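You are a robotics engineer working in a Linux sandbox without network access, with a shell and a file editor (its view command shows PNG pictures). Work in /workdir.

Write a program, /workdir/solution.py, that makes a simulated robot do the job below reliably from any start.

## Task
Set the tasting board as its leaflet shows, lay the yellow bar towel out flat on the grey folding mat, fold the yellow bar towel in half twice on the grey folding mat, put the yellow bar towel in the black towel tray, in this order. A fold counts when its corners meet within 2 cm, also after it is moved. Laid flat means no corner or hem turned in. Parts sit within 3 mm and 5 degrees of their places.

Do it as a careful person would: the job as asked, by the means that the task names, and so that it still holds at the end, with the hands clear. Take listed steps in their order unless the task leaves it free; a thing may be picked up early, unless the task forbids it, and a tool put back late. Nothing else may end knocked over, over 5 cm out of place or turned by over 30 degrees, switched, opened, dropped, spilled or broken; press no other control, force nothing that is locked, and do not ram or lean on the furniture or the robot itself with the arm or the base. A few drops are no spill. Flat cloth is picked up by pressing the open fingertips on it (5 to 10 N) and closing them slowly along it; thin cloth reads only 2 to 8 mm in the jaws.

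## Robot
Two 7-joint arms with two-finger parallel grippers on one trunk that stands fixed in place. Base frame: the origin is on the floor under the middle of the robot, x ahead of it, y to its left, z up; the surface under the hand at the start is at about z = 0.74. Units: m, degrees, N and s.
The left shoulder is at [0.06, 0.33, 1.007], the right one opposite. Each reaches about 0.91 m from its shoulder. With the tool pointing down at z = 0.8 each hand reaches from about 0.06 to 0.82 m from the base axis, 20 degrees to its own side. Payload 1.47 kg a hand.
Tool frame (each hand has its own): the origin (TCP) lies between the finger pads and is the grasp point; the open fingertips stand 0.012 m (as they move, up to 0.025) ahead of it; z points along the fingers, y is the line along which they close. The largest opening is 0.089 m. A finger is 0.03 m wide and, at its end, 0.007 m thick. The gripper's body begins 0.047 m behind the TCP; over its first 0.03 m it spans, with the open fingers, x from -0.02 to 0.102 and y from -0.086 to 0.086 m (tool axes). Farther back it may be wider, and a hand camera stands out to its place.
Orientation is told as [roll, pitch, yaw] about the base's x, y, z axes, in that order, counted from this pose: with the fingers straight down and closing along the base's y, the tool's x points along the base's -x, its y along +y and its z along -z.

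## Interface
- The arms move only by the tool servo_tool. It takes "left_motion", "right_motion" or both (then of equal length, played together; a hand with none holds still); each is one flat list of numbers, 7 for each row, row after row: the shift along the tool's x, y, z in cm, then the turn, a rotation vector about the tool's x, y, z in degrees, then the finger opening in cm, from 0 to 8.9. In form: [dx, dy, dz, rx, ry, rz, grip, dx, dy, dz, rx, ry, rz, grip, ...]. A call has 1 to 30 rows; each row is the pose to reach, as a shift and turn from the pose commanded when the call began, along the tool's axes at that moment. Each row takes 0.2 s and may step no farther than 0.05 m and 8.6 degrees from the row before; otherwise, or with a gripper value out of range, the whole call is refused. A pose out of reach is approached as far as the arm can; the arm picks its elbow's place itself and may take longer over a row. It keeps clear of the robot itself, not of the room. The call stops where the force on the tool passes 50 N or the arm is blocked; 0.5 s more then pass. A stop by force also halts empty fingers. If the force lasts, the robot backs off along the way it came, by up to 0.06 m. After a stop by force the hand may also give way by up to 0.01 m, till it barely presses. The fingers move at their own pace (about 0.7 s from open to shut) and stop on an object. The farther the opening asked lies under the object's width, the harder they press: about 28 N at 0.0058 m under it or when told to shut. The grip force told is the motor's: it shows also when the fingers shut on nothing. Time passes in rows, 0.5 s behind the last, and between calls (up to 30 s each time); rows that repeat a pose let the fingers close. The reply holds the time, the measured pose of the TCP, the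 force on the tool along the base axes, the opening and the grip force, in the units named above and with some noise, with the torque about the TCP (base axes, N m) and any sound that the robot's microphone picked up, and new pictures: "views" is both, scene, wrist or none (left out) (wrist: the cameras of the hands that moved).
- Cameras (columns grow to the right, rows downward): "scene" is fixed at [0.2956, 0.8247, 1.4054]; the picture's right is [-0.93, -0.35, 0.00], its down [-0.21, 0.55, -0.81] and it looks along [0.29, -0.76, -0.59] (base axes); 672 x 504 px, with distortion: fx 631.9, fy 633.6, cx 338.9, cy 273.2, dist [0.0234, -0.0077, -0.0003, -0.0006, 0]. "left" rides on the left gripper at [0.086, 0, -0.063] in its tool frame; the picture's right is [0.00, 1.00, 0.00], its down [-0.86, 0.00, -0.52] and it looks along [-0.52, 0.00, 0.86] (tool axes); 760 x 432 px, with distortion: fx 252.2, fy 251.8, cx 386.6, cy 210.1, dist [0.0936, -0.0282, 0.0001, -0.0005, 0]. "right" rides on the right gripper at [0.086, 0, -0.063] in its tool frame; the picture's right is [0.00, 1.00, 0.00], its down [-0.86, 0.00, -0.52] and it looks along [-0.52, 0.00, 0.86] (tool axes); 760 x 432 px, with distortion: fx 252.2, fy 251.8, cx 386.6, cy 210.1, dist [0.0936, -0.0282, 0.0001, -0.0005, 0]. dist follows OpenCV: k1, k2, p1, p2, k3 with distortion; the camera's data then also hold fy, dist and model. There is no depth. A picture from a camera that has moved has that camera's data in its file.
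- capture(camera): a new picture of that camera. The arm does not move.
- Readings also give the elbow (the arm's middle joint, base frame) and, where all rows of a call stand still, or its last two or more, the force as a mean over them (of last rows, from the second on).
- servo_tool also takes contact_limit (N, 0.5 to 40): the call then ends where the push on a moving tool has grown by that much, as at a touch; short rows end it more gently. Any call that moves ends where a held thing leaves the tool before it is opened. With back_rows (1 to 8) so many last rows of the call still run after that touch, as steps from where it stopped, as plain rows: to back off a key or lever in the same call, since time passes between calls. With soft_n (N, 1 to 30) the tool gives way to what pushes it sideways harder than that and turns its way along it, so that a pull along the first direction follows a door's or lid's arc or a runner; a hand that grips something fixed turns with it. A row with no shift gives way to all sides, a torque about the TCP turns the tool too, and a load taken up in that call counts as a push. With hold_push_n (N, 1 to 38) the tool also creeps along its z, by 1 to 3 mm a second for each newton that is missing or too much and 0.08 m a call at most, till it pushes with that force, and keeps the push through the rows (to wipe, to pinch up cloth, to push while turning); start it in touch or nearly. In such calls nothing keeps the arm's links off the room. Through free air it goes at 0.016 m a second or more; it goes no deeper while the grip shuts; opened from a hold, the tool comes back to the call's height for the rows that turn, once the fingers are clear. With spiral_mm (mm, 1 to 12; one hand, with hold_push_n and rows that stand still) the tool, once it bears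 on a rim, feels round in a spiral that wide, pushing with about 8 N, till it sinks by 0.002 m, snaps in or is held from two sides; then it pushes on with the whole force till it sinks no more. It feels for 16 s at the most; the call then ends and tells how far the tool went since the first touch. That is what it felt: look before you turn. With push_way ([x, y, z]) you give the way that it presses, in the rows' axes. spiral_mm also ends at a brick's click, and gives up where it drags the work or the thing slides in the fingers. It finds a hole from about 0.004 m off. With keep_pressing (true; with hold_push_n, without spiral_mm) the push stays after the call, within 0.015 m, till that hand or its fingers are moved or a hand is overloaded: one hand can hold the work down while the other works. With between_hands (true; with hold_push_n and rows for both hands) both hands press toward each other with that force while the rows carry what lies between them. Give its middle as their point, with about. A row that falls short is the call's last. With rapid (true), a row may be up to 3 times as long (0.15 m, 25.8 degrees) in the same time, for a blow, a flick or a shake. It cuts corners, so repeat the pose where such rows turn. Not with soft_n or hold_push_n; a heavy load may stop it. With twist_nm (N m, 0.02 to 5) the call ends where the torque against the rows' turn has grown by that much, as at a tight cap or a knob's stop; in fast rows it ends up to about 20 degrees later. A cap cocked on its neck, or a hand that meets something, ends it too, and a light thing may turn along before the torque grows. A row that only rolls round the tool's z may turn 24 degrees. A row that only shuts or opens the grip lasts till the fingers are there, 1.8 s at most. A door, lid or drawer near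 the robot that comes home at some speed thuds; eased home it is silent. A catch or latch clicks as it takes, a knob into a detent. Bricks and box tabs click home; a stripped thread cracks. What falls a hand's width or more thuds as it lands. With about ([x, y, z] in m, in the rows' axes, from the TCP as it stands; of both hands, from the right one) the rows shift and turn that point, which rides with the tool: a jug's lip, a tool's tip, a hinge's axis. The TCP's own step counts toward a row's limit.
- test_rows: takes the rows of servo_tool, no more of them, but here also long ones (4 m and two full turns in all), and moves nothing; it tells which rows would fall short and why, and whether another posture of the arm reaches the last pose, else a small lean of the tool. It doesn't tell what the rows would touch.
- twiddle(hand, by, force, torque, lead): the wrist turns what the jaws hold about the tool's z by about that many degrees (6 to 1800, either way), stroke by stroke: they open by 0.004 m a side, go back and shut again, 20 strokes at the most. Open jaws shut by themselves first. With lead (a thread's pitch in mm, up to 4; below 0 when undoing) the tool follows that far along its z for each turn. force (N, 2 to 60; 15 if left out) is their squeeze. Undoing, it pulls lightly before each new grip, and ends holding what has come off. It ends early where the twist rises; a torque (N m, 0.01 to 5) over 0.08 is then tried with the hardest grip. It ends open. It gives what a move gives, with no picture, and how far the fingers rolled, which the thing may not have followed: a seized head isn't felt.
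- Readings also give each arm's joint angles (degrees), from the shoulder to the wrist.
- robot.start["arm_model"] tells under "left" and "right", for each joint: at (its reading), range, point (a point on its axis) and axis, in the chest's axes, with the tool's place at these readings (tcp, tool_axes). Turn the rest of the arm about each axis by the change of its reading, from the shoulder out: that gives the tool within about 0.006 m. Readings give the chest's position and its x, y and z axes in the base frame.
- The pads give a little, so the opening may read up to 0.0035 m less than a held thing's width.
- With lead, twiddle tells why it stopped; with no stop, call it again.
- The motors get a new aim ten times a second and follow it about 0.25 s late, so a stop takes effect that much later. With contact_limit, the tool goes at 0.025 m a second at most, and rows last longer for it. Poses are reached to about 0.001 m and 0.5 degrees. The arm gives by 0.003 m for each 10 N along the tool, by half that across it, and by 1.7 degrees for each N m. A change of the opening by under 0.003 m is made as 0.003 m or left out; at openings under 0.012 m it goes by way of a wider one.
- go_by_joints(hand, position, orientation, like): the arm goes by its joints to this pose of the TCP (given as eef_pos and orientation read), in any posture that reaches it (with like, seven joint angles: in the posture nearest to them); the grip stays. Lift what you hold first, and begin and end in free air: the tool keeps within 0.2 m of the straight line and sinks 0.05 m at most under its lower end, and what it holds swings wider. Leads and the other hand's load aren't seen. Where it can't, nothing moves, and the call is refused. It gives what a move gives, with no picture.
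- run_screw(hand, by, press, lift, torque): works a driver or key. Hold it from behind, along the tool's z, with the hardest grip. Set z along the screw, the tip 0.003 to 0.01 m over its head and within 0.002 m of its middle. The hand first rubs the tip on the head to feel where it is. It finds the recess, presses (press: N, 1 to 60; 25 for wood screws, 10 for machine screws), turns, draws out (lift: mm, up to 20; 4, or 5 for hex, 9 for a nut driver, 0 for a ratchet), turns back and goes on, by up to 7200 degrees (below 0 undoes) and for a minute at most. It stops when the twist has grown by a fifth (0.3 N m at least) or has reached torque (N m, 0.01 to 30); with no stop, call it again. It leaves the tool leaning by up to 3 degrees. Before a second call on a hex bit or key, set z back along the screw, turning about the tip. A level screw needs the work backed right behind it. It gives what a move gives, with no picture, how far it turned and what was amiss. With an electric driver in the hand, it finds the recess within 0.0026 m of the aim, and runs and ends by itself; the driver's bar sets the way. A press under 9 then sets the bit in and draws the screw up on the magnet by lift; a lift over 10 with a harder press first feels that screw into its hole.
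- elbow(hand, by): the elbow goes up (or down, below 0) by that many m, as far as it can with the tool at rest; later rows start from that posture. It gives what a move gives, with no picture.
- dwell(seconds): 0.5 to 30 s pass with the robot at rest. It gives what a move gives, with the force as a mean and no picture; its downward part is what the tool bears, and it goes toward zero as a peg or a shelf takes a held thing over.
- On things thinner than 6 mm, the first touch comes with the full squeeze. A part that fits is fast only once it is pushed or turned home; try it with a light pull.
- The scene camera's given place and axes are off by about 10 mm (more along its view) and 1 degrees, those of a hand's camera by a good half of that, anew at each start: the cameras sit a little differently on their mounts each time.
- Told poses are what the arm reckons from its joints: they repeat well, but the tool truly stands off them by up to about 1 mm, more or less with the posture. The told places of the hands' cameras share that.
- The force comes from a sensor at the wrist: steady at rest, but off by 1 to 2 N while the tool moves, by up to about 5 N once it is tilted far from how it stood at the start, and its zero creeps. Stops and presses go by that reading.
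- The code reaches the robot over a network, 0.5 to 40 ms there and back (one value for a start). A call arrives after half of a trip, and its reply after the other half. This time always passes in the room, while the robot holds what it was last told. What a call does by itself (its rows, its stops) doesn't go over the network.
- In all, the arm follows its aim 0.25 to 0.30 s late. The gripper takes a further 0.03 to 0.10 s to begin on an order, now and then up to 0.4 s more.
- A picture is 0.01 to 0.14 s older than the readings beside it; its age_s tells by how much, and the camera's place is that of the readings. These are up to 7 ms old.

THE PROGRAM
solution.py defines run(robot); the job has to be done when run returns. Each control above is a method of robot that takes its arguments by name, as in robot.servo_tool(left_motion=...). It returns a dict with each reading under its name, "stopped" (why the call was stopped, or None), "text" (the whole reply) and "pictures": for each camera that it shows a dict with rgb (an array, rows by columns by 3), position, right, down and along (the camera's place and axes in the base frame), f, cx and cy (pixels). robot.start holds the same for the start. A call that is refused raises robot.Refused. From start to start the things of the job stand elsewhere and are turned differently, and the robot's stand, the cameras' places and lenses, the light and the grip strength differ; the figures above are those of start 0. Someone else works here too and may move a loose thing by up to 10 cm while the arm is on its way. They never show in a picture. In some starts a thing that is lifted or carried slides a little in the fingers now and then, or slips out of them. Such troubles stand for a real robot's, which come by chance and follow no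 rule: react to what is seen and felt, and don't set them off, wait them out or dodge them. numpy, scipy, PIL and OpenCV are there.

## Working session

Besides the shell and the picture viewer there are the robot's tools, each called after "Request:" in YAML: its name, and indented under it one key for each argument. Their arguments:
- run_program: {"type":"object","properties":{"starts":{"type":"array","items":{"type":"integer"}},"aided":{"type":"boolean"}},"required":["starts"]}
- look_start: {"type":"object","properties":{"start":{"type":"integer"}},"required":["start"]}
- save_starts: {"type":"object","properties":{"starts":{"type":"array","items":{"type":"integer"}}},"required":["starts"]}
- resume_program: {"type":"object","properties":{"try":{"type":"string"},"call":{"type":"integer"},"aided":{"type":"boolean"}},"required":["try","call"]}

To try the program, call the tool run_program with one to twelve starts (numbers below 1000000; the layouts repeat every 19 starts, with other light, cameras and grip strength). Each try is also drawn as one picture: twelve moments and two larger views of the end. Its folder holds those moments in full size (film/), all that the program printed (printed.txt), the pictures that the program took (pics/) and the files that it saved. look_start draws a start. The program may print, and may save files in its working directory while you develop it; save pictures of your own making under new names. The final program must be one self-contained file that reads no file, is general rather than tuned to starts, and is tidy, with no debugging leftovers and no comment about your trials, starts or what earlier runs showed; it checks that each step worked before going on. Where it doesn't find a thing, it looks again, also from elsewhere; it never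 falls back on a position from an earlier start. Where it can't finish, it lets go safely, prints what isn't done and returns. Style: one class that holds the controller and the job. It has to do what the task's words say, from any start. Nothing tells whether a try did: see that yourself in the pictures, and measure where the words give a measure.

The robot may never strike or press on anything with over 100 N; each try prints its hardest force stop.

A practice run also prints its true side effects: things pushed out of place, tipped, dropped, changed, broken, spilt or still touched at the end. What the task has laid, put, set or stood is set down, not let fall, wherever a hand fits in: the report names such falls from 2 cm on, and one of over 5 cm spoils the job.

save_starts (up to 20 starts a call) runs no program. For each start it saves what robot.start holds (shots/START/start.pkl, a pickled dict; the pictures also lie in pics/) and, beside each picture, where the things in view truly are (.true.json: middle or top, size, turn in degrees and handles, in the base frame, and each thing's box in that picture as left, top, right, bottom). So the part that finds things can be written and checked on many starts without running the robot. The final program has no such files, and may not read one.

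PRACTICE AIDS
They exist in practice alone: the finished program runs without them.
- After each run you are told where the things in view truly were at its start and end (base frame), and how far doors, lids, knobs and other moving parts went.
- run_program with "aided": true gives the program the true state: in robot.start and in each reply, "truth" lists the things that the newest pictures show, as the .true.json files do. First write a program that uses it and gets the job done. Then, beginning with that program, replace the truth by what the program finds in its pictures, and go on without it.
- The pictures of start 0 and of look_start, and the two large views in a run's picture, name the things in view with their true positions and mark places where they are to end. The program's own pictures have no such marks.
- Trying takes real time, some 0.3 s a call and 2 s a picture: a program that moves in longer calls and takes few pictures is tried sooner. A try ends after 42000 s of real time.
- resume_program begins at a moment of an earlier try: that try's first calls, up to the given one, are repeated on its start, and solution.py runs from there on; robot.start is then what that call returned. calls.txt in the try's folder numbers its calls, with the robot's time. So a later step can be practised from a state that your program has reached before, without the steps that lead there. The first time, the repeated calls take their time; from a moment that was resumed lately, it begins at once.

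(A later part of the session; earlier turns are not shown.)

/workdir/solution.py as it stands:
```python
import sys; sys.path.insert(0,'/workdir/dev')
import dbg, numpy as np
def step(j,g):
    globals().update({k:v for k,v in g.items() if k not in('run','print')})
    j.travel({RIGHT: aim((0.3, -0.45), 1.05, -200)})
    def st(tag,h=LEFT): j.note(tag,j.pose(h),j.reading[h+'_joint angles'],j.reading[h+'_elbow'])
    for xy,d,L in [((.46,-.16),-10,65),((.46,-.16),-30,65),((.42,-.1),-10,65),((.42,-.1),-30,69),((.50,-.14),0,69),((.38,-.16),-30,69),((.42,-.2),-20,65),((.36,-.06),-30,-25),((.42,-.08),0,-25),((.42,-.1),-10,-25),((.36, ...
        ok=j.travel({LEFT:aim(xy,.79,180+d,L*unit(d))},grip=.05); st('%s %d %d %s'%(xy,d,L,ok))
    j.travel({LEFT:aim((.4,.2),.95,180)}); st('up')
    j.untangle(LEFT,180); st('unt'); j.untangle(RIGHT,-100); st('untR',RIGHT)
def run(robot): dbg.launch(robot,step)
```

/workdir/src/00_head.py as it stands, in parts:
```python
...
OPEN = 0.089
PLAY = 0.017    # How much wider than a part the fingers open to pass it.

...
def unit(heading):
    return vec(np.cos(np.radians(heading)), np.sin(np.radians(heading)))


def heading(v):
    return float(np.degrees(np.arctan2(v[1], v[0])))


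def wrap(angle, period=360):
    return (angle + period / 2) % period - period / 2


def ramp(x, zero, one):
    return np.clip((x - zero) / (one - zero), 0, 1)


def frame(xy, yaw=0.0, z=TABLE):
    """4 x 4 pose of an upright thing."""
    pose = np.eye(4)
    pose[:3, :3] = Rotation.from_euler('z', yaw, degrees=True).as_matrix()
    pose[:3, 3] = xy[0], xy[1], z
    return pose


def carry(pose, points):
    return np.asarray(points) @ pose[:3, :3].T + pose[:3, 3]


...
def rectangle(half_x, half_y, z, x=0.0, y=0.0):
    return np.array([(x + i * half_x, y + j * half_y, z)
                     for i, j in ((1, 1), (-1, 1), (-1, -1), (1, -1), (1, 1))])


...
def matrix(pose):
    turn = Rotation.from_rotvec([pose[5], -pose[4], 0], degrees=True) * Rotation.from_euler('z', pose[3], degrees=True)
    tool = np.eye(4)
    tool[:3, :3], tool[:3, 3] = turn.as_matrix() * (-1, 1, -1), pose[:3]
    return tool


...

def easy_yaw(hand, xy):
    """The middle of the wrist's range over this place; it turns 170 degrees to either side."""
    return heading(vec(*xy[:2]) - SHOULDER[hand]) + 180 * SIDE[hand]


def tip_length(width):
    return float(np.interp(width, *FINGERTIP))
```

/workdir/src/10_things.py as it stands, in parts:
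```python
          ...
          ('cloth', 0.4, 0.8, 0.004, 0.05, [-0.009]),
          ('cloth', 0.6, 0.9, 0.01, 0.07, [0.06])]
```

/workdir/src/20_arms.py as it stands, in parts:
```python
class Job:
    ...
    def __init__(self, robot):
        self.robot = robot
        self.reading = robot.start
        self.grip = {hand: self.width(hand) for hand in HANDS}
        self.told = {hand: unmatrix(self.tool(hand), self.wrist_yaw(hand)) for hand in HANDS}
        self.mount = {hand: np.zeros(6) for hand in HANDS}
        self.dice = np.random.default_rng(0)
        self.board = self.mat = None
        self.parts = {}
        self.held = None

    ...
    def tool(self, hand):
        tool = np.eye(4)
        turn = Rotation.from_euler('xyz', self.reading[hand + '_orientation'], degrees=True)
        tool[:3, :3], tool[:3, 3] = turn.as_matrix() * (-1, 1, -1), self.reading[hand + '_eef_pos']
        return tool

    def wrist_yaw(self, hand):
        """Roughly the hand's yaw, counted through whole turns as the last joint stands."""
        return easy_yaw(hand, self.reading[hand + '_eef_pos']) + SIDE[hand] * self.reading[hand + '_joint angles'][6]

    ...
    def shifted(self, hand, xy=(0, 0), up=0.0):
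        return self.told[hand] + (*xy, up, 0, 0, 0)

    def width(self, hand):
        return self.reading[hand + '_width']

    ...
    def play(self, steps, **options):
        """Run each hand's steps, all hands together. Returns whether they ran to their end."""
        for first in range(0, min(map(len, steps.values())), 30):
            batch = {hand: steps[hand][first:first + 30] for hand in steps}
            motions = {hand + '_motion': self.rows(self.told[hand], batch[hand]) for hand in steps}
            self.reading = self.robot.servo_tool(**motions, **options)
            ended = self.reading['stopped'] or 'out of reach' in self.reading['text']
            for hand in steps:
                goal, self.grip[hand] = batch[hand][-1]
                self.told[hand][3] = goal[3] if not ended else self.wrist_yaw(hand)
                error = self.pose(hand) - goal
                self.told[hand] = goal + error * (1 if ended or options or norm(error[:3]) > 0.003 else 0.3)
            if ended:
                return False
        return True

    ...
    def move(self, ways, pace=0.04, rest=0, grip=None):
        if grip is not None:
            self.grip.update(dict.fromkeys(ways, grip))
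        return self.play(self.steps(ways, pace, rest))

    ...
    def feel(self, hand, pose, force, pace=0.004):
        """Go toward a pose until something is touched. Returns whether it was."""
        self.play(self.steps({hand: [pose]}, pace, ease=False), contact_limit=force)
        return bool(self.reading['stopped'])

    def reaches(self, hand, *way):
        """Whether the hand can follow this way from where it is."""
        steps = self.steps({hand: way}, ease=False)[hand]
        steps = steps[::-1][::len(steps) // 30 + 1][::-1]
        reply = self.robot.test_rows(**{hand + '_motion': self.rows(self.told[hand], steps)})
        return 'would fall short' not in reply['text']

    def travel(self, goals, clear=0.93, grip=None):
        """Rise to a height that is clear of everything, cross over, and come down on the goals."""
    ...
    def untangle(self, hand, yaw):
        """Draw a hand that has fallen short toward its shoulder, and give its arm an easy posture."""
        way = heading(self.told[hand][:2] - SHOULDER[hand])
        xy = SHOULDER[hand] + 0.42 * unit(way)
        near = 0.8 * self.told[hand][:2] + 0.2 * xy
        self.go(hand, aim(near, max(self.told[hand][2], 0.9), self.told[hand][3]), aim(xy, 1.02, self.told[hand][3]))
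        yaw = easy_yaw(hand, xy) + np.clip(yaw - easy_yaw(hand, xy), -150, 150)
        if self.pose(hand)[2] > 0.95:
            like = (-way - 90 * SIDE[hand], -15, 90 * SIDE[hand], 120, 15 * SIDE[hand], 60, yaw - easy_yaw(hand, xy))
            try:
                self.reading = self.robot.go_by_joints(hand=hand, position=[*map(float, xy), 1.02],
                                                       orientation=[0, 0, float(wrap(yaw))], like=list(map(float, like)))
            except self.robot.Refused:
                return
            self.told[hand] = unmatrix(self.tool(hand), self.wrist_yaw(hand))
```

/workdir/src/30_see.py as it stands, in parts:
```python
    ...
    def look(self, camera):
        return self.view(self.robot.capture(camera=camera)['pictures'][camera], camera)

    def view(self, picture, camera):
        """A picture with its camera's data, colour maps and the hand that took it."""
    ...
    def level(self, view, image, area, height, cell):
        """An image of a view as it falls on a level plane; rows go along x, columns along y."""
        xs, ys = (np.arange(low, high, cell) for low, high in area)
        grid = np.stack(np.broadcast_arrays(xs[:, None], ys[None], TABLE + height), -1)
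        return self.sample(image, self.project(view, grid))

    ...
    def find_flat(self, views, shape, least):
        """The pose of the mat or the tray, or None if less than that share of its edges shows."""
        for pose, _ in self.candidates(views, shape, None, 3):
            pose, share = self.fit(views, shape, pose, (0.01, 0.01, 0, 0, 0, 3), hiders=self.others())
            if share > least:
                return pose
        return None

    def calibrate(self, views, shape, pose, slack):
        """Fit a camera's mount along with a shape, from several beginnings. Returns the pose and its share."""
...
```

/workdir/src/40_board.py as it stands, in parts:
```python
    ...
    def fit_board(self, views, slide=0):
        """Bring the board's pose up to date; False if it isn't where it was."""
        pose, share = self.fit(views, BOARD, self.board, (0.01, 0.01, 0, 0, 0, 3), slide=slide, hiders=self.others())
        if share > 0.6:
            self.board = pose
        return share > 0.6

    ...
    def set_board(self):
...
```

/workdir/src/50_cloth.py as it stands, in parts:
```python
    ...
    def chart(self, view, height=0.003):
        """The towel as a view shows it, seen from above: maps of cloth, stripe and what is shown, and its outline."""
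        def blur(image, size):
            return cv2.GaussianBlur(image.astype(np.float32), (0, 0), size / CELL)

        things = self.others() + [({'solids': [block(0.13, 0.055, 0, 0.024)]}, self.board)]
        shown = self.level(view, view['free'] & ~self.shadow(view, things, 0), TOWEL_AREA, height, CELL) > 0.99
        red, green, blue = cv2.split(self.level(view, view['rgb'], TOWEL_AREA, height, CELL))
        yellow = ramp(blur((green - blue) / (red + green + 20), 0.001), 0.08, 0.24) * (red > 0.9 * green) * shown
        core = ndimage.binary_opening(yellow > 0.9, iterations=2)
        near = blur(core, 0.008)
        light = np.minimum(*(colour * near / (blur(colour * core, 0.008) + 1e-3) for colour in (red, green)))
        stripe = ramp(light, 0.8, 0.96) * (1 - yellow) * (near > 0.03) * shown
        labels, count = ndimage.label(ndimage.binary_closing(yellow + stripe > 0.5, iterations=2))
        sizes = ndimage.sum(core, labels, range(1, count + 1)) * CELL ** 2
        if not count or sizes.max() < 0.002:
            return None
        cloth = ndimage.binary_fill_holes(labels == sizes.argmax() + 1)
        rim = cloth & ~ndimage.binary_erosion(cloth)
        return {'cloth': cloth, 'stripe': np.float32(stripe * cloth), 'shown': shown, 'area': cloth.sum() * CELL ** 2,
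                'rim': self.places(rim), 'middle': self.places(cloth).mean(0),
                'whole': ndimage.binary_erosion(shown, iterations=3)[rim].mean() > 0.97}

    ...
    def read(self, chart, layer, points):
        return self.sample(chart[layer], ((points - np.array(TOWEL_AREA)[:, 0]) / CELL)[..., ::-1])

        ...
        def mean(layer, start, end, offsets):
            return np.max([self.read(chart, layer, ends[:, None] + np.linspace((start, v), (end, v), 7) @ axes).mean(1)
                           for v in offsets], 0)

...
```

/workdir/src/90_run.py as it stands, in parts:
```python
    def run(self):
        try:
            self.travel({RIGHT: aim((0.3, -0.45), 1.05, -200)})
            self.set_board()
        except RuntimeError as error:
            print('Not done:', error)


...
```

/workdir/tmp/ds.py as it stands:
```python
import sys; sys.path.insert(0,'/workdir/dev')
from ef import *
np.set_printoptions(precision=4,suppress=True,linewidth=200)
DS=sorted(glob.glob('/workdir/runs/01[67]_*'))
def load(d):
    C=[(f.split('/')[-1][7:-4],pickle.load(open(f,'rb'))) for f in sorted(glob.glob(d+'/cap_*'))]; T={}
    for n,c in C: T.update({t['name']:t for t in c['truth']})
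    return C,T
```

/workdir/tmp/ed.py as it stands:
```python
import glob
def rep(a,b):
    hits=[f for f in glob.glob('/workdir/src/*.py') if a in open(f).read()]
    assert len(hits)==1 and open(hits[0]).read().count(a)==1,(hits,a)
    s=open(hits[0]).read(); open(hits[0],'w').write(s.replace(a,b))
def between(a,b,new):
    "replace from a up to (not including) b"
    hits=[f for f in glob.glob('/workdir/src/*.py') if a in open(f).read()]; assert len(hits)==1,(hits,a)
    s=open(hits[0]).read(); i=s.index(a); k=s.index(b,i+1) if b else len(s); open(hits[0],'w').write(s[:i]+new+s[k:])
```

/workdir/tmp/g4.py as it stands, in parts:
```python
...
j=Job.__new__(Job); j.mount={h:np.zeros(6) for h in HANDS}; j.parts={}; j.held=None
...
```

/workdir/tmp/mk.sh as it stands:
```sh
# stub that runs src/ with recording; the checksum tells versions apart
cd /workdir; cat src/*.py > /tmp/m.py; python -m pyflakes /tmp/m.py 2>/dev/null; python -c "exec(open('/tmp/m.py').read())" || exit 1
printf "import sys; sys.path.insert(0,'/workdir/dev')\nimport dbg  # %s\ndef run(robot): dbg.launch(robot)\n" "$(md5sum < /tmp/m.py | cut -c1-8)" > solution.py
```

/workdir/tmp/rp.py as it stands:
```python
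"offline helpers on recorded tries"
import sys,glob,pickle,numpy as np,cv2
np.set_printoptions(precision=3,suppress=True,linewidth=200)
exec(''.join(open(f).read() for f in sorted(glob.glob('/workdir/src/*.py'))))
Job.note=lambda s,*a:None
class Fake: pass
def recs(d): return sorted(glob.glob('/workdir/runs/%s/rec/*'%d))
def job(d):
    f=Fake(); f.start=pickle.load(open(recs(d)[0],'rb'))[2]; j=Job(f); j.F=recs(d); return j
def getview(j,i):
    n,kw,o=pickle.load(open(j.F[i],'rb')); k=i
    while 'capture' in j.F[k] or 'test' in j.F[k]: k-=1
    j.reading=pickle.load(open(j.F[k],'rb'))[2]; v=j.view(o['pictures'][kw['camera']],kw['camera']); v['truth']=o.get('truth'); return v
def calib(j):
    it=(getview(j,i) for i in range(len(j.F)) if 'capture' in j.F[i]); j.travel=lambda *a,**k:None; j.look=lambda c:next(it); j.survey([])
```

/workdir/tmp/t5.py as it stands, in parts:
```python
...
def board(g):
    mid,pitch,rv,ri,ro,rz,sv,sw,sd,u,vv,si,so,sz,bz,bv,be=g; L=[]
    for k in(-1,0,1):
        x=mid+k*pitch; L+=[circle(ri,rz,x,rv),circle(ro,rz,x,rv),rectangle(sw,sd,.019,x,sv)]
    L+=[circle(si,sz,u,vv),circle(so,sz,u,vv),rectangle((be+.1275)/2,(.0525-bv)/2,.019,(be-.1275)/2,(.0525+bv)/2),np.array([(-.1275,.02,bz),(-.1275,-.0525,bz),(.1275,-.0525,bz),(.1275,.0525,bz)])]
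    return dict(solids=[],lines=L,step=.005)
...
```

View /workdir/tmp/a.png

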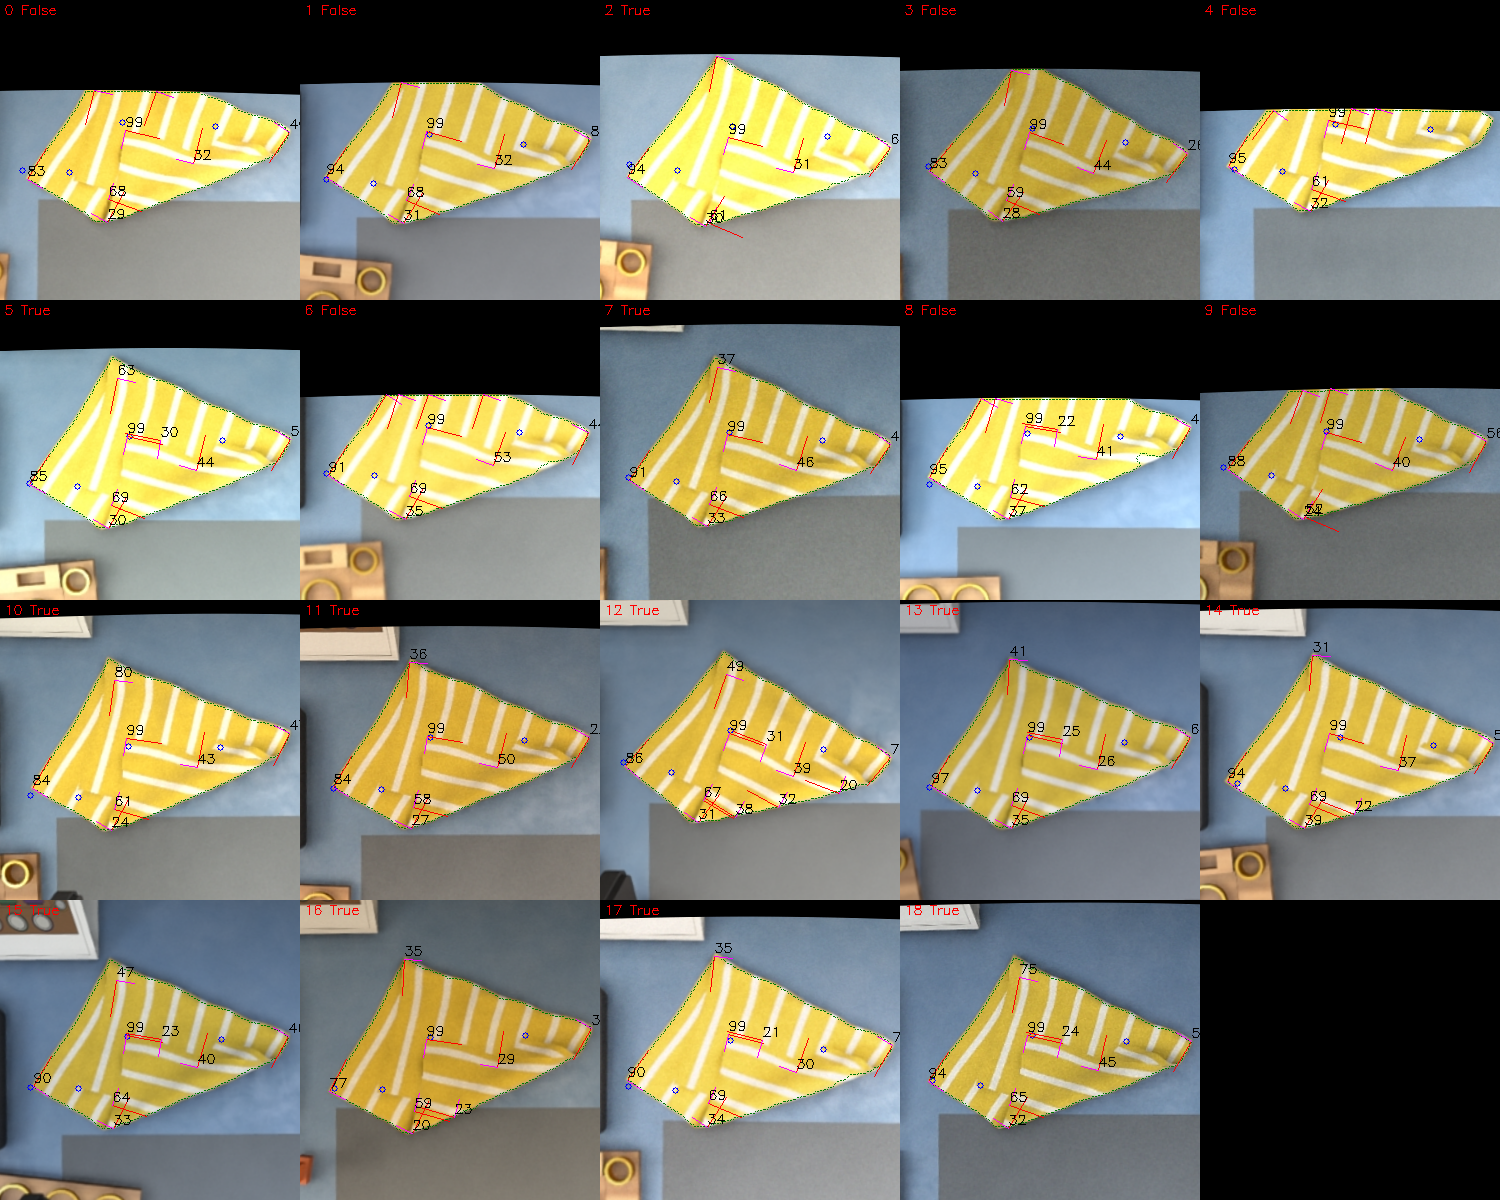

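```bash
cd /workdir/tmp && python - <<'E'
from ed import *
rep("""          ('cloth', 0.6, 0.9, 0.01, 0.07, [0.06])]
""","""          ('cloth', -0.5, 0.8, 0.055, 0.085, [0]),
          ('cloth', 0.6, 0.9, 0.01, 0.07, [0.06])]
""")
rep("PLAY = 0.017 ","REACH = 0.705   # How far from its shoulder a hand works on the table.\nPLAY = 0.017 ")
rep("def easy_yaw(hand, xy):","REST = {hand: aim((0.3, 0.45 * SIDE[hand]), 1.05, 200 * SIDE[hand]) for hand in HANDS}\n\n\ndef easy_yaw(hand, xy):")
rep("""                self.told[hand][3] = goal[3] if not ended else self.wrist_yaw(hand)
""","""                self.told[hand][3] = min((pose for pose, _ in batch[hand][::-1]),
                                         key=lambda pose: norm(matrix(pose) - self.tool(hand)))[3]
""")
rep("like = (-way - 90 * SIDE[hand], -15, 90 * SIDE[hand], 120, 15 * SIDE[hand], 60, yaw - easy_yaw(hand, xy))","like = -way * SIDE[hand], -17, 0, 120, 0, 75, (yaw - easy_yaw(hand, xy)) * SIDE[hand]")
rep("        self.board = self.mat = None\n","        self.board = self.mat = self.tray = None\n")
s=open('/workdir/src/50_cloth.py').read()
s=s.replace("self.level(view, view['rgb'], TOWEL_AREA","self.level(view, view['image'], TOWEL_AREA")
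s+='''
    def quad(self, chart):
        """The tips of the outline's four corners (near left, far left, far right, near right) and how blunt each is."""
        middle, sides, turn = cv2.minAreaRect(chart['rim'].astype(np.float32))
        inwards = wrap(turn, 90) + vec(-45, -135, 135, 45)
        tips = np.array([self.tip(chart, middle, inward, 1) for inward in inwards])
        blunt = [np.ptp(chart['rim'][(chart['rim'] - tip) @ unit(inward) < 0.01] @ unit(inward + 90)) / 2 - 0.01
                 for tip, inward in zip(tips, inwards)]
        return tips, np.array(blunt)

    def misfit(self, chart, breadth, length):
        """How far the outline's sides are from those of a rectangle that lies across the robot's front."""
        tips, _ = self.quad(chart)
        sides = norm(tips - np.roll(tips, -1, 0), axis=1)
        bulge = (chart['area'] - cv2.contourArea(tips.astype(np.float32))) / length
        return np.r_[sides - (breadth, length, breadth, length), bulge]

    def look_down(self, hand, xy, height=1.1):
        """A view from above of a place, with the other hand out of the way."""
        offset = xy - (0.1, 0) - SHOULDER[hand]
        over = aim(SHOULDER[hand] + offset * min(1, 0.68 / norm(offset)), height, 180 * SIDE[hand], (25, 0))
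        self.travel({**REST, hand: over}, grip=OPEN)
        return self.look(hand)

    def see_towel(self, near, height=0.003):
        """Chart the whole towel. It is looked for near a place first, then all over the table."""
        for place in (near, *(self.mat[:2, 3] + shift for shift in ((0.2, 0), (0, 0), (0.15, -0.25), (0.15, 0.3)))):
            for _ in range(3):
                chart = self.chart(self.look_down(RIGHT if place[1] < 0.1 else LEFT, place), height)
                if chart is None:
                    break
                if chart['whole'] or norm(chart['middle'] - place) < 0.03:
                    return chart
                place = chart['middle']
        raise RuntimeError('cannot find the towel')

    def see_tray(self, views):
        pose = self.find_flat(views, TRAY, 0.3)
        self.tray = self.tray if pose is None else pose
        return pose is not None

    def calibrate_right(self):
        """Fit the right hand's camera to the board and the mat, as the left one has found them."""
        views = []
        for *shift, yaw, lean in ((0.1, 0.06, -90, 0), (0.08, -0.05, -180, 20), (0.12, 0.14, -180, 25), (0.1, -0.08, -270, 0)):
            self.travel({**REST, RIGHT: aim(self.mat[:2, 3] + shift, 1.07, yaw, (lean, 0))}, grip=OPEN)
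            views.append(self.look(RIGHT))
        lines = [carry(pose, line) for shape, pose in ((BOARD, self.board), (MAT, self.mat)) for line in shape['lines']]
        self.calibrate(views, {'solids': [], 'step': 0.006, 'lines': lines}, np.eye(4), np.zeros(6))
'''
open('/workdir/src/50_cloth.py','w').write(s)
open('/workdir/src/60_towel.py','w').write('''
    # ------------------------------------------------------------------ the towel

    def board_end(self):
        """How far to the right the board reaches."""
        return carry(self.board, rectangle(0.1275, 0.0525, 0))[:, 1].min()

    def make_room(self):
        """Nudge the board to the left, by less than 5 cm, if it covers the towel's place on the mat."""
        shift = min(self.mat[1, 3] + 0.225 - self.board_end(), 0.044)
        if shift < 0.02:
            return
        way = 90 + wrap(heading(self.board[:2, 0]) - 90, 180)
        end = self.board[:2, 3] - 0.1275 * unit(way)

        def fingers(past, z):
            return aim(end + (past - 0.02) * unit(way), z, way, 20 * unit(way))

        self.travel({**REST, LEFT: fingers(-0.03, 0.88)}, grip=0.06)
        if self.fit_board([self.look(LEFT)], slide=4):
            end = self.board[:2, 3] - 0.1275 * unit(way)
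            self.go(LEFT, fingers(-0.015, TABLE + 0.0285), pace=0.02)
            self.feel(LEFT, fingers(shift, TABLE + 0.0285), 15)
            self.go(LEFT, fingers(-0.015, 0.79), fingers(-0.015, 0.9))
        self.set_board()

    def holds(self, hand):
        return self.grip[hand] == 0 and self.width(hand) > 0.0008

    def pinch(self, hand, edge, inward, yaw, depth, force=5):
        """Pin the cloth with one fingertip, that deep inside an edge, and sweep the edge up to it with the other."""
        def fingers(width, up):
            return aim(edge + (depth - width / 2) * unit(inward), TABLE + tip_length(wide) + up, yaw)

        wide = depth + 0.012
        self.go(hand, fingers(wide, 0.06), fingers(wide, 0.02), grip=wide)
        self.feel(hand, fingers(wide, -0.01), 2)
        up = self.pose(hand)[2] - fingers(wide, 0)[2]
        widths = wide, *np.linspace(wide, 0.013, int(wide / 0.007)), 0, 0, 0
        self.play({hand: [(fingers(width, up), width) for width in widths]}, hold_push_n=force)
        self.go(hand, self.shifted(hand, up=0.008), rest=1)
        self.note('pinch', hand, 'up', up * 1000, 'w', self.width(hand) * 1000)
        return self.width(hand)

    def smooth(self, outward):
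        """Let go, stroke the pinched cloth open toward each hand's heading, and pat it down."""
        self.move({hand: [self.told[hand]] for hand in outward}, grip=0.03, rest=3)
        self.move({hand: [self.shifted(hand, 0.026 * unit(way))] for hand, way in outward.items()}, pace=0.01)
        for hand in outward:
            self.feel(hand, self.shifted(hand, up=-0.03), 3)
        self.move({hand: [self.shifted(hand, up=0.06)] for hand in outward}, pace=0.025)

    def take_corner(self, hand, corner, yaw):
        """Pinch a corner, after a close look at it. False if it isn't there or the fingers don't get it."""
        inward = corner['long'] + wrap(corner['short'] - corner['long']) / 2
        for depth in (0.036, 0.041):
            self.travel({hand: aim(corner['tip'] + 0.012 * unit(inward), 0.86, yaw)}, grip=depth + 0.012,
                        clear=0.93 * (depth < 0.04))
            chart = self.chart(self.look(hand))
            if chart is None:
                return False
            tips = [self.tip(chart, corner['tip'], inward, 0.05)]
            if corner['on top']:
                tips = [seen['tip'] for seen in self.corners(chart) if abs(wrap(seen['long'] - corner['long'])) < 30]
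            tips = [tip for tip in tips if norm(tip - corner['tip']) < 0.025]
            self.note('corner', hand, corner['tip'], tips)
            if not tips:
                return False
            if self.pinch(hand, tips[0], inward, yaw, depth) > 0.0016:
                return True
            self.smooth({hand: inward + 180})
        return False

    def has_room(self, hand, xy):
        """Whether the hand can pinch at this place, clear of the tray and the board."""
        gaps = [(abs(carry(np.linalg.inv(pose), (*xy, TABLE))[:2]) - half).max()
                for pose, half in ((self.tray, (0.13, 0.165)), (self.board, (0.14, 0.08)))]
        return min(gaps) > 0 and 0.15 < norm(xy - SHOULDER[hand]) < REACH

    def pair_plan(self, pair):
        """How good two corners are for lifting the towel, the hem between them, and each hand's first and last yaw."""
        line = pair[LEFT]['tip'] - pair[RIGHT]['tip']
        swing = wrap(90 - heading(line))
        along = {hem: all(abs(wrap(corner[hem] - heading(-SIDE[hand] * line))) < 25 for hand, corner in pair.items())
                 for hem in ('long', 'short')}
        hem = 'long' if norm(line) > 0.29 or along['long'] else 'short'
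        worth = pair[LEFT]['score'] * pair[RIGHT]['score'] * (1 + along['long']) * (1 - abs(swing) / 900)
        yaws = {}
        for hand, corner in pair.items():
            bend = wrap(corner[hem] - corner['short' if hem == 'long' else 'long'])
            turn = swing + wrap(-135 * SIDE[hand] - corner[hem] - bend / 2 - swing)
            lasts = vec(225, 45)[:1 + (hem == 'long')] * SIDE[hand]
            last = min(lasts, key=lambda last: abs(last - turn - easy_yaw(hand, corner['tip'])))
            yaws[hand] = last - turn, last
            worth *= (abs(last - turn - easy_yaw(hand, corner['tip'])) < 160) * (1 - 0.08 * (bend * SIDE[hand] > 0))
        return worth * (abs(swing) < 115) * (0.1 < norm(line) < LENGTH + 0.03), hem, yaws

    def tauten(self, hang, gap):
        """Draw the hands apart till the hem between them pulls. Returns the gap at which it is just slack."""
        def pull():
            return (self.reading['right_force'][1] - self.reading['left_force'][1]) / 2

        slack = pull()
        while gap < LENGTH and all(map(self.holds, HANDS)) and pull() - slack < 0.7:
            gap += 0.006
            self.move({hand: [hang(hand, gap)] for hand in HANDS}, rest=2)
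        self.note('taut', gap, pull() - slack)
        return gap - 0.002 - 0.002 * np.clip(pull() - slack, 0, 4)

    def sweep(self, ways, **options):
        """Move hands that hold the towel. If one loses it they go on; False once neither has it."""
        for _ in range(3):
            if self.move(ways, **options) or not any(map(self.holds, ways)):
                break
            lead = next(iter(ways))
            last = np.argmin([norm(pose[:3] - self.told[lead][:3]) for pose in ways[lead]])
            ways = {hand: way[min(last + 1, len(way) - 1):] for hand, way in ways.items()}
        return any(map(self.holds, ways))

    def spread(self, yaws, hem):
        """Lift the towel by the held corners till it hangs free, and draw it down flat toward the robot."""
        def station(hand, gap, share):
            """A hand's pose on the slope, from 1 at its top to 0 at its end."""
            x, y = self.mat[:2, 3]
            if hem == 'long':
                drop, lean, end = 0.255, 28, (x - 0.125, np.clip(self.board_end() - 0.245, y - 0.042, y))
            else:
                drop, lean, end = 0.38, 60, (max(0.28, x - 0.17), np.clip(self.board_end() - 0.19, y - 0.08, -0.13))
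            back, up, lean = (np.interp(share, (0, 0.1, 0.8, 0.95, 1), values) for values in (
                (0, 0.03, drop - 0.025, drop + 0.06, drop + 0.06), (0.004, 0.025, drop - 0.035, drop + 0.01, drop + 0.03),
                (0, 0, 0.9 * lean, lean, lean)))
            inward = 12 * (hem == 'short') * min(1, 5 * up)
            return aim(vec(*end) + (back, SIDE[hand] * gap / 2), 0.766 + up, yaws[hand], (lean, -SIDE[hand] * inward))

        def lift(hand, share, rise):
            start, end = self.told[hand], station(hand, gap, 1)
            pose = start + (end - start) * (share, share, rise, share, rise, share)
            if len(yaws) == 2:
                line = self.told[LEFT][:2] - self.told[RIGHT][:2]
                turned = unit(heading(line) + share * wrap(90 - heading(line))) * (norm(line) + share * (gap - norm(line)))
                pose[:2] += SIDE[hand] / 2 * (turned - (1 - share) * line - share * vec(0, gap))
            return pose

        gap = {'long': 0.35, 'short': 0.22}[hem] * (len(yaws) - 1)
        course = (0, 0.2), (0.15, 0.65), (0.4, 0.85), (0.7, 0.95), (1, 1)
        if not self.sweep({hand: [lift(hand, *knot) for knot in course] for hand in yaws}, pace=0.03, rest=4):
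            return
        if all(map(self.holds, HANDS)):
            gap = self.tauten(lambda hand, gap: station(hand, gap, 1), gap)
            hem = 'long' if gap > 0.32 else 'short'
        if self.sweep({hand: [station(hand, gap, share) for share in (1, 0.95, 0.8, 0.1, 0)] for hand in yaws}, pace=0.03):
            self.smooth({hand: 135 * SIDE[hand] for hand in yaws if self.holds(hand)})

    def fetch(self, chart):
        """Drag the towel as it lies a little toward the mat's middle."""
        way = self.mat[:2, 3] + (0.1, -0.05) - chart['middle']
        offsets = chart['rim'] - chart['middle']
        edge = chart['rim'][(offsets @ unit(heading(way)) - 3 * abs(offsets @ unit(heading(way) + 90))).argmax()]
        hand = min(HANDS, key=lambda hand: norm(edge - SHOULDER[hand]))
        yaw = easy_yaw(hand, edge) + wrap(heading(way) + 90 - easy_yaw(hand, edge), 180)
        self.travel({**REST, hand: aim(edge, 0.86, yaw)})
        self.pinch(hand, edge, heading(-way), yaw, 0.036)
        self.go(hand, self.shifted(hand, 0.1 * unit(heading(way))), pace=0.015)
        self.smooth({hand: heading(way)})

    def open_corners(self, chart):
        """The towel's corners: those of its outline if it lies open, else those that its stripes show."""
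        tips, blunt = self.quad(chart)
        if min(abs(self.misfit(chart, *sides)).max() for sides in ((BREADTH, LENGTH), (LENGTH, BREADTH))) > 0.04:
            return self.corners(chart)
        corners = []
        for i, tip in enumerate(tips):
            short, long = map(heading, sorted((tips[i - 1] - tip, tips[i - 3] - tip), key=norm))
            corners.append({'tip': tip, 'long': long, 'short': short, 'score': ramp(blunt[i], 0.05, 0), 'on top': False})
        return corners

    def lies_flat(self, chart):
        """Whether the towel lies on the mat with no corner or hem turned in."""
        tips, blunt = self.quad(chart)
        beyond = abs(carry(np.linalg.inv(self.mat), np.c_[tips, [TABLE] * 4])[:, :2]) - (0.17, 0.245)
        self.note('flat?', tips.ravel(), 'blunt', blunt * 1000, 'misfit', self.misfit(chart, BREADTH, LENGTH) * 1000)
        return abs(self.misfit(chart, BREADTH, LENGTH)).max() < 0.02 and blunt.max() < 0.008 and beyond.max() < 0.015

    def lay_out(self):
        """Lay the towel out flat on the mat and return its chart."""
        place = self.mat[:2, 3] + (0.2, 0.05)
        for _ in range(10):
            chart = self.see_towel(place)
            if self.lies_flat(chart):
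                return chart
            corners = self.open_corners(chart)
            self.note('corners', [(c['tip'], round(float(c['score']), 2)) for c in corners[:5]])
            plans = [(*self.pair_plan(pair), pair) for pair in
                     (dict(zip(HANDS, two)) for two in itertools.permutations(corners, 2))]
            best = max([plan[0] for plan in plans], default=0)
            plans = [plan for plan in plans if plan[0] > max(0.25, 0.75 * best)
                     and all(self.has_room(hand, corner['tip']) for hand, corner in plan[3].items())]
            if plans:
                _, hem, yaws, pair = max(plans, key=lambda plan: plan[0])
                self.note('pair', hem, yaws, pair)
                if self.take_pair(pair, {hand: yaws[hand][0] for hand in HANDS}):
                    self.spread({hand: yaws[hand][1] for hand in HANDS}, hem)
                    place = self.mat[:2, 3] + (0.06 * (hem == 'short'), 0)
            else:
                self.fetch(chart)
                place = chart['middle'] - 0.05
        raise RuntimeError('the towel does not lie flat')

    def take_pair(self, pair, yaws):
        """Pinch a corner with each hand, or let go again if one of them fails."""
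        line = pair[LEFT]['tip'] - pair[RIGHT]['tip']
        self.travel({hand: aim(pair[hand]['tip'] + SIDE[hand] * max(0.15 - norm(line) / 2, 0) * unit(heading(line)),
                               0.93, yaws[hand]) if norm(line) > 0.25 or hand == LEFT else REST[hand] for hand in HANDS})
        if not self.take_corner(LEFT, pair[LEFT], yaws[LEFT]):
            return False
        if norm(line) < 0.25:
            self.go(LEFT, aim(self.told[LEFT][:2] + 0.02 * unit(heading(line)), 0.78, yaws[LEFT], -30 * unit(heading(line))))
        if not self.take_corner(RIGHT, pair[RIGHT], yaws[RIGHT]):
            self.go(LEFT, aim(self.told[LEFT], 0.77, yaws[LEFT]))
            self.smooth({LEFT: (pair[LEFT]['long'] + wrap(pair[LEFT]['short'] - pair[LEFT]['long']) / 2) + 180})
            return False
        return True

    def arch(self, hand, xy, yaw, apex, landing):
        """The way on which a hand turns the cloth over to a place."""
        start, end = self.told[hand], aim(xy, 0, yaw)
        knots = (0.04, 0.03), (0.35, 0.9 * apex), (0.5, apex), (0.65, 0.9 * apex), (0.93, landing + 0.026), (1, landing)
        return [aim(start + share * (end - start), 0.768 + up, start[3] + share * (yaw - start[3])) for share, up in knots]

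    def fold_lengthwise(self, chart):
        """With both hands, lay the far corners on the near ones."""
        near_left, far_left, far_right, near_right = self.open_corners(chart)
        pair, goals = {LEFT: far_left, RIGHT: far_right}, {LEFT: near_left, RIGHT: near_right}
        turn = heading(far_left['tip'] - far_right['tip']) - 90
        if not self.take_pair(pair, {hand: turn + 135 * SIDE[hand] for hand in HANDS}):
            return False
        ways = {hand: self.arch(hand, goals[hand]['tip'] + 0.028 * unit(turn - 45 * SIDE[hand]), turn + 45 * SIDE[hand], 0.095, 0.005)
                for hand in HANDS}
        self.sweep(ways, pace=0.02)
        self.note('landed', self.look(LEFT)['width'], self.look(RIGHT)['width'])
        self.smooth({hand: turn + 135 * SIDE[hand] for hand in HANDS})
        return True

    def fold_across(self, chart):
        """With the right hand, lay the right end of the halved towel on the left one."""
        tips, _ = self.quad(chart)
        left, right = tips[:2].mean(0), tips[2:].mean(0)
        way = heading(left - right)
        self.travel({**REST, RIGHT: aim(right, 0.86, way - 270)})
        self.look(RIGHT)
        if self.pinch(RIGHT, right, way, way - 270, 0.044, 7) < 0.003:
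            self.note('thin')
        self.look(RIGHT)
        self.sweep({RIGHT: self.arch(RIGHT, left - 0.034 * unit(way), way - 270, 0.145, 0.012)}, pace=0.02)
        self.look(RIGHT)
        self.smooth({RIGHT: way})
        return True

    def stow(self, chart):
        """Take the folded towel by its hems, carry it over the board and draw it down into the tray."""
        tips, _ = self.quad(chart)
        left, right = tips[:2].mean(0), tips[2:].mean(0)
        way = heading(right - left)
        self.see_tray([self.look_down(LEFT, self.tray[:2, 3])])
        self.travel({**REST, LEFT: aim(left, 0.88, way + 90)})
        self.look(LEFT)
        self.pinch(LEFT, left, way, way + 90, 0.058, 8)
        self.look(LEFT)
        middle, lay = self.tray[:2, 3], heading(self.tray[:2, 1])
        lay = -90 + wrap(lay + 90, 180)

        def station(past, z):
            return aim(middle + past * unit(lay), z, lay + 270)

        self.sweep({LEFT: [self.shifted(LEFT, 0.02 * unit(way), 0.05), self.shifted(LEFT, 0.06 * unit(way), 0.2),
                           self.shifted(LEFT, 0.06 * unit(way), 0.3), aim(middle - (0.1, -0.05), 1.06, lay + 270),
                           station(-0.125, 1.0)]}, pace=0.025, rest=4)
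        self.look(LEFT)
        self.sweep({LEFT: [station(-0.125, 0.945), station(-0.075, 0.915), station(0.04, 0.8), station(0.06, 0.78)]}, pace=0.02)
        self.look(LEFT)
        self.smooth({LEFT: lay})
        return self.chart(self.look_down(LEFT, middle, 1.0), 0.012)

    def do_towel(self):
        self.make_room()
        for shift in (0, 0.1, -0.1):
            if self.see_tray([self.look_down(LEFT, self.mat[:2, 3] + (0.25, 0.45 + shift))]):
                break
        self.calibrate_right()
        chart = self.lay_out()
        self.fold_lengthwise(chart)
        chart = self.see_towel(chart['middle'] - (0.06, 0), 0.006)
        self.note('FOLD1', self.misfit(chart, BREADTH / 2, LENGTH) * 1000)
        self.fold_across(chart)
        chart = self.see_towel(chart['middle'] + (0, 0.1), 0.01)
        self.note('FOLD2', self.misfit(chart, BREADTH / 2, LENGTH / 2) * 1000)
        chart = self.stow(chart)
        self.note('TRAY', self.misfit(chart, BREADTH / 2, LENGTH / 2) * 1000)
        self.travel(REST)
''')
rep("""            self.travel({RIGHT: aim((0.3, -0.45), 1.05, -200)})
            self.set_board()
""","""            self.travel({RIGHT: REST[RIGHT]})
            self.set_board()
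            self.do_towel()
""")
E
cat > g5.py <<'E'
from g4 import *
for f in sorted(glob.glob('/workdir/runs/011*/cap_*_f[lo]*.pkl'))[:16]:
    c=pickle.load(open(f,'rb')); T={t['name']:t for t in c['truth']}; b=T['tasting board']; j.board=frame(b['centre'],b['yaw']); j.reading=c['state']; v=j.view(c,'right')
    n=f[-9:-4]; ch=j.chart(v,{'fold1':.006,'fold2':.01}.get(n,.003)); tips,bl=j.quad(ch); dims={'flat1':(LENGTH,BREADTH),'flat2':(BREADTH,LENGTH),'fold1':(BREADTH/2,LENGTH),'fold2':(BREADTH/2,LENGTH/2)}[n]
    tr=np.array(T['yellow bar towel']['own_corners'])
    print(n,ch['whole'],'blunt',(bl*1000).round(),'misfit',(j.misfit(ch,*dims)*1000).round(),'err',np.array([norm(tr[:,:2]-t,axis=1).min()*1000 for t in tips]).round(),'z',tr[:,2],[round(float(c['score']),2) for c in j.corners(ch)])
    if n=='flat1':
        cs=j.open_corners(ch)
        for a,b in itertools.permutations(range(4),2):
            p=j.pair_plan({LEFT:cs[a],RIGHT:cs[b]})
            if p[0]>0 and f.endswith('102/cap_04_flat1.pkl'): print('   ',a,b,p)
for r in('024_start257',):
    for f in recs(r)[:60:6]:
        n,kw,o=pickle.load(open(f,'rb'))
        if 'right_eef_pos' in o: print(o['right_eef_pos'],o['right_orientation'],o['right_joint angles']); break
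c=pickle.load(open(glob.glob('/workdir/runs/011_start83/cap_*_fold2.pkl')[0],'rb'))['state']; print(c['right_eef_pos'],c['right_orientation'],c['right_joint angles'])
E
python g5.py
```

```text
flat1 True blunt [ 4. -2.  1.  2.] misfit [-0. -2. -7. -7. 16.] err [6. 3. 3. 5.] z [0.741 0.747 0.743 0.744] [1.0, 1.0, 1.0, 1.0]
    0 1 (np.float64(1.398433407000799), 'long', {'left': (np.float64(224.91507120053686), np.float64(45.0)), 'right': (np.float64(-224.32124568816883), np.float64(-225.0))})
    0 3 (np.float64(0.8784665631872228), 'short', {'left': (np.float64(223.04726616770336), np.float64(225.0)), 'right': (np.float64(-226.60619671351736), np.float64(-225.0))})
    1 0 (np.float64(1.6499634991451977), 'long', {'left': (np.float64(135.6787543118312), np.float64(225.0)), 'right': (np.float64(-135.08492879946314), np.float64(-45.0))})
    2 3 (np.float64(1.421027536062473), 'long', {'left': (np.float64(44.6391429554933), np.float64(45.0)), 'right': (np.float64(-226.12454015580096), np.float64(-45.0))})
    3 2 (np.float64(1.684076611239536), 'long', {'left': (np.float64(133.87545984419904), np.float64(45.0)), 'right': (np.float64(-135.36085704450667), np.float64(-225.0))})
flat2 True blunt [2. 8. 3. 1.] misfit [-4. -5.  2.  3.  7.] err [3. 6. 3. 4.] z [0.746 0.751 0.741 0.741] [1.0, 1.0, 1.0, 1.0]
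fold1 True blunt [ 1.  1.  6. -2.] misfit [-4. -4. -4. 14.  4.] err [127.   5.   8. 117.] z [0.751 0.749 0.741 0.756] [1.0, 1.0, 0.99, 0.99]
fold2 True blunt [-2.  8.  1. -0.] misfit [-8. 27.  5. 37.  6.] err [125.   5. 165. 212.] z [0.741 0.741 0.749 0.741] [1.0, 1.0]
flat1 True blunt [ 2. -0.  1.  2.] misfit [-13.  -7. -19. -11.  13.] err [17.  3.  5. 14.] z [0.741 0.749 0.743 0.741] [1.0, 1.0, 1.0, 1.0]
flat2 True blunt [ 1.  9.  2. -1.] misfit [ -9. -15.  -4.  -6.   8.] err [10.  8.  7. 14.] z [0.745 0.75  0.742 0.741] [1.0, 1.0, 1.0, 1.0]
fold1 False blunt [-3.  7.  3.  1.] misfit [ 14. -15. 131. -15.   6.] err [94.  9.  9. 16.] z [0.742 0.75  0.741 0.741] [1.0, 1.0, 1.0, 0.98, 0.95, 0.7, 0.67, 0.63, 0.44, 0.37, 0.23]
fold2 True blunt [-1.  8. -1.  7.] misfit [ 40. -13.  77. -43.  11.] err [ 51.   8. 124.  89.] z [0.742 0.75  0.745 0.757] [0.9, 0.89, 0.85, 0.85, 0.79, 0.58, 0.53, 0.42, 0.41, 0.36, 0.35, 0.34, 0.3]
flat1 False blunt [ 4. -0.  3.  6.] misfit [ -2.  -6. -10.  -4.  16.] err [ 2.  6.  4. 10.] z [0.741 0.753 0.742 0.742] [1.0, 1.0, 1.0, 1.0]
flat2 True blunt [ 1.  3.  1. -2.] misfit [-2. -6. -0.  3.  7.] err [4. 3. 2. 0.] z [0.746 0.754 0.748 0.741] [1.0, 1.0, 1.0, 1.0]
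fold1 True blunt [ 1.  3. 10. -2.] misfit [ -4. -11.  -3.   9.   5.] err [133.   3.   5. 116.] z [0.753 0.741 0.745 0.753] [1.0, 1.0, 0.69, 0.53]
fold2 True blunt [-0.  3. -0. -1.] misfit [-4. 15.  6. 39.  6.] err [123.  11. 165. 216.] z [0.742 0.741 0.746 0.741] [1.0, 1.0, 0.6, 0.2]
flat1 True blunt [ 3. -1.  3.  3.] misfit [-19. -16. -24. -14.  12.] err [18. 10.  9. 14.] z [0.741 0.749 0.743 0.742] [1.0, 1.0, 1.0, 1.0]
flat2 True blunt [ 1.  3.  1. -0.] misfit [-15. -20. -10. -15.   6.] err [12.  7. 11. 15.] z [0.746 0.749 0.741 0.741] [1.0, 1.0, 1.0, 1.0]
fold1 True blunt [-2.  1.  1. -0.] misfit [ 17. -27.  -8.  -7.   7.] err [ 90.   9.  11. 122.] z [0.741 0.749 0.741 0.752] [1.0, 1.0, 0.95, 0.42, 0.4]
fold2 True blunt [ 2.  1. -1. -0.] misfit [-24.  -0.  17.   6.   7.] err [ 78.  11. 170. 220.] z [0.741 0.75  0.75  0.741] [1.0, 1.0, 0.71, 0.65]
[0.4617, -0.0321, 1.0148] [0.0, 0.0, 0.0] [25.0, 4.4, 12.1, 103.9, -1.0, 71.7, -142.7]
[0.3092, -0.1498, 1.0585] [-0.1, 19.9, 179.9] [111.3, -66.0, -34.4, 140.2, -51.8, 99.0, 86.5]
```

```bash
cd /workdir && sh tmp/mk.sh
```

```text
(no output)
```

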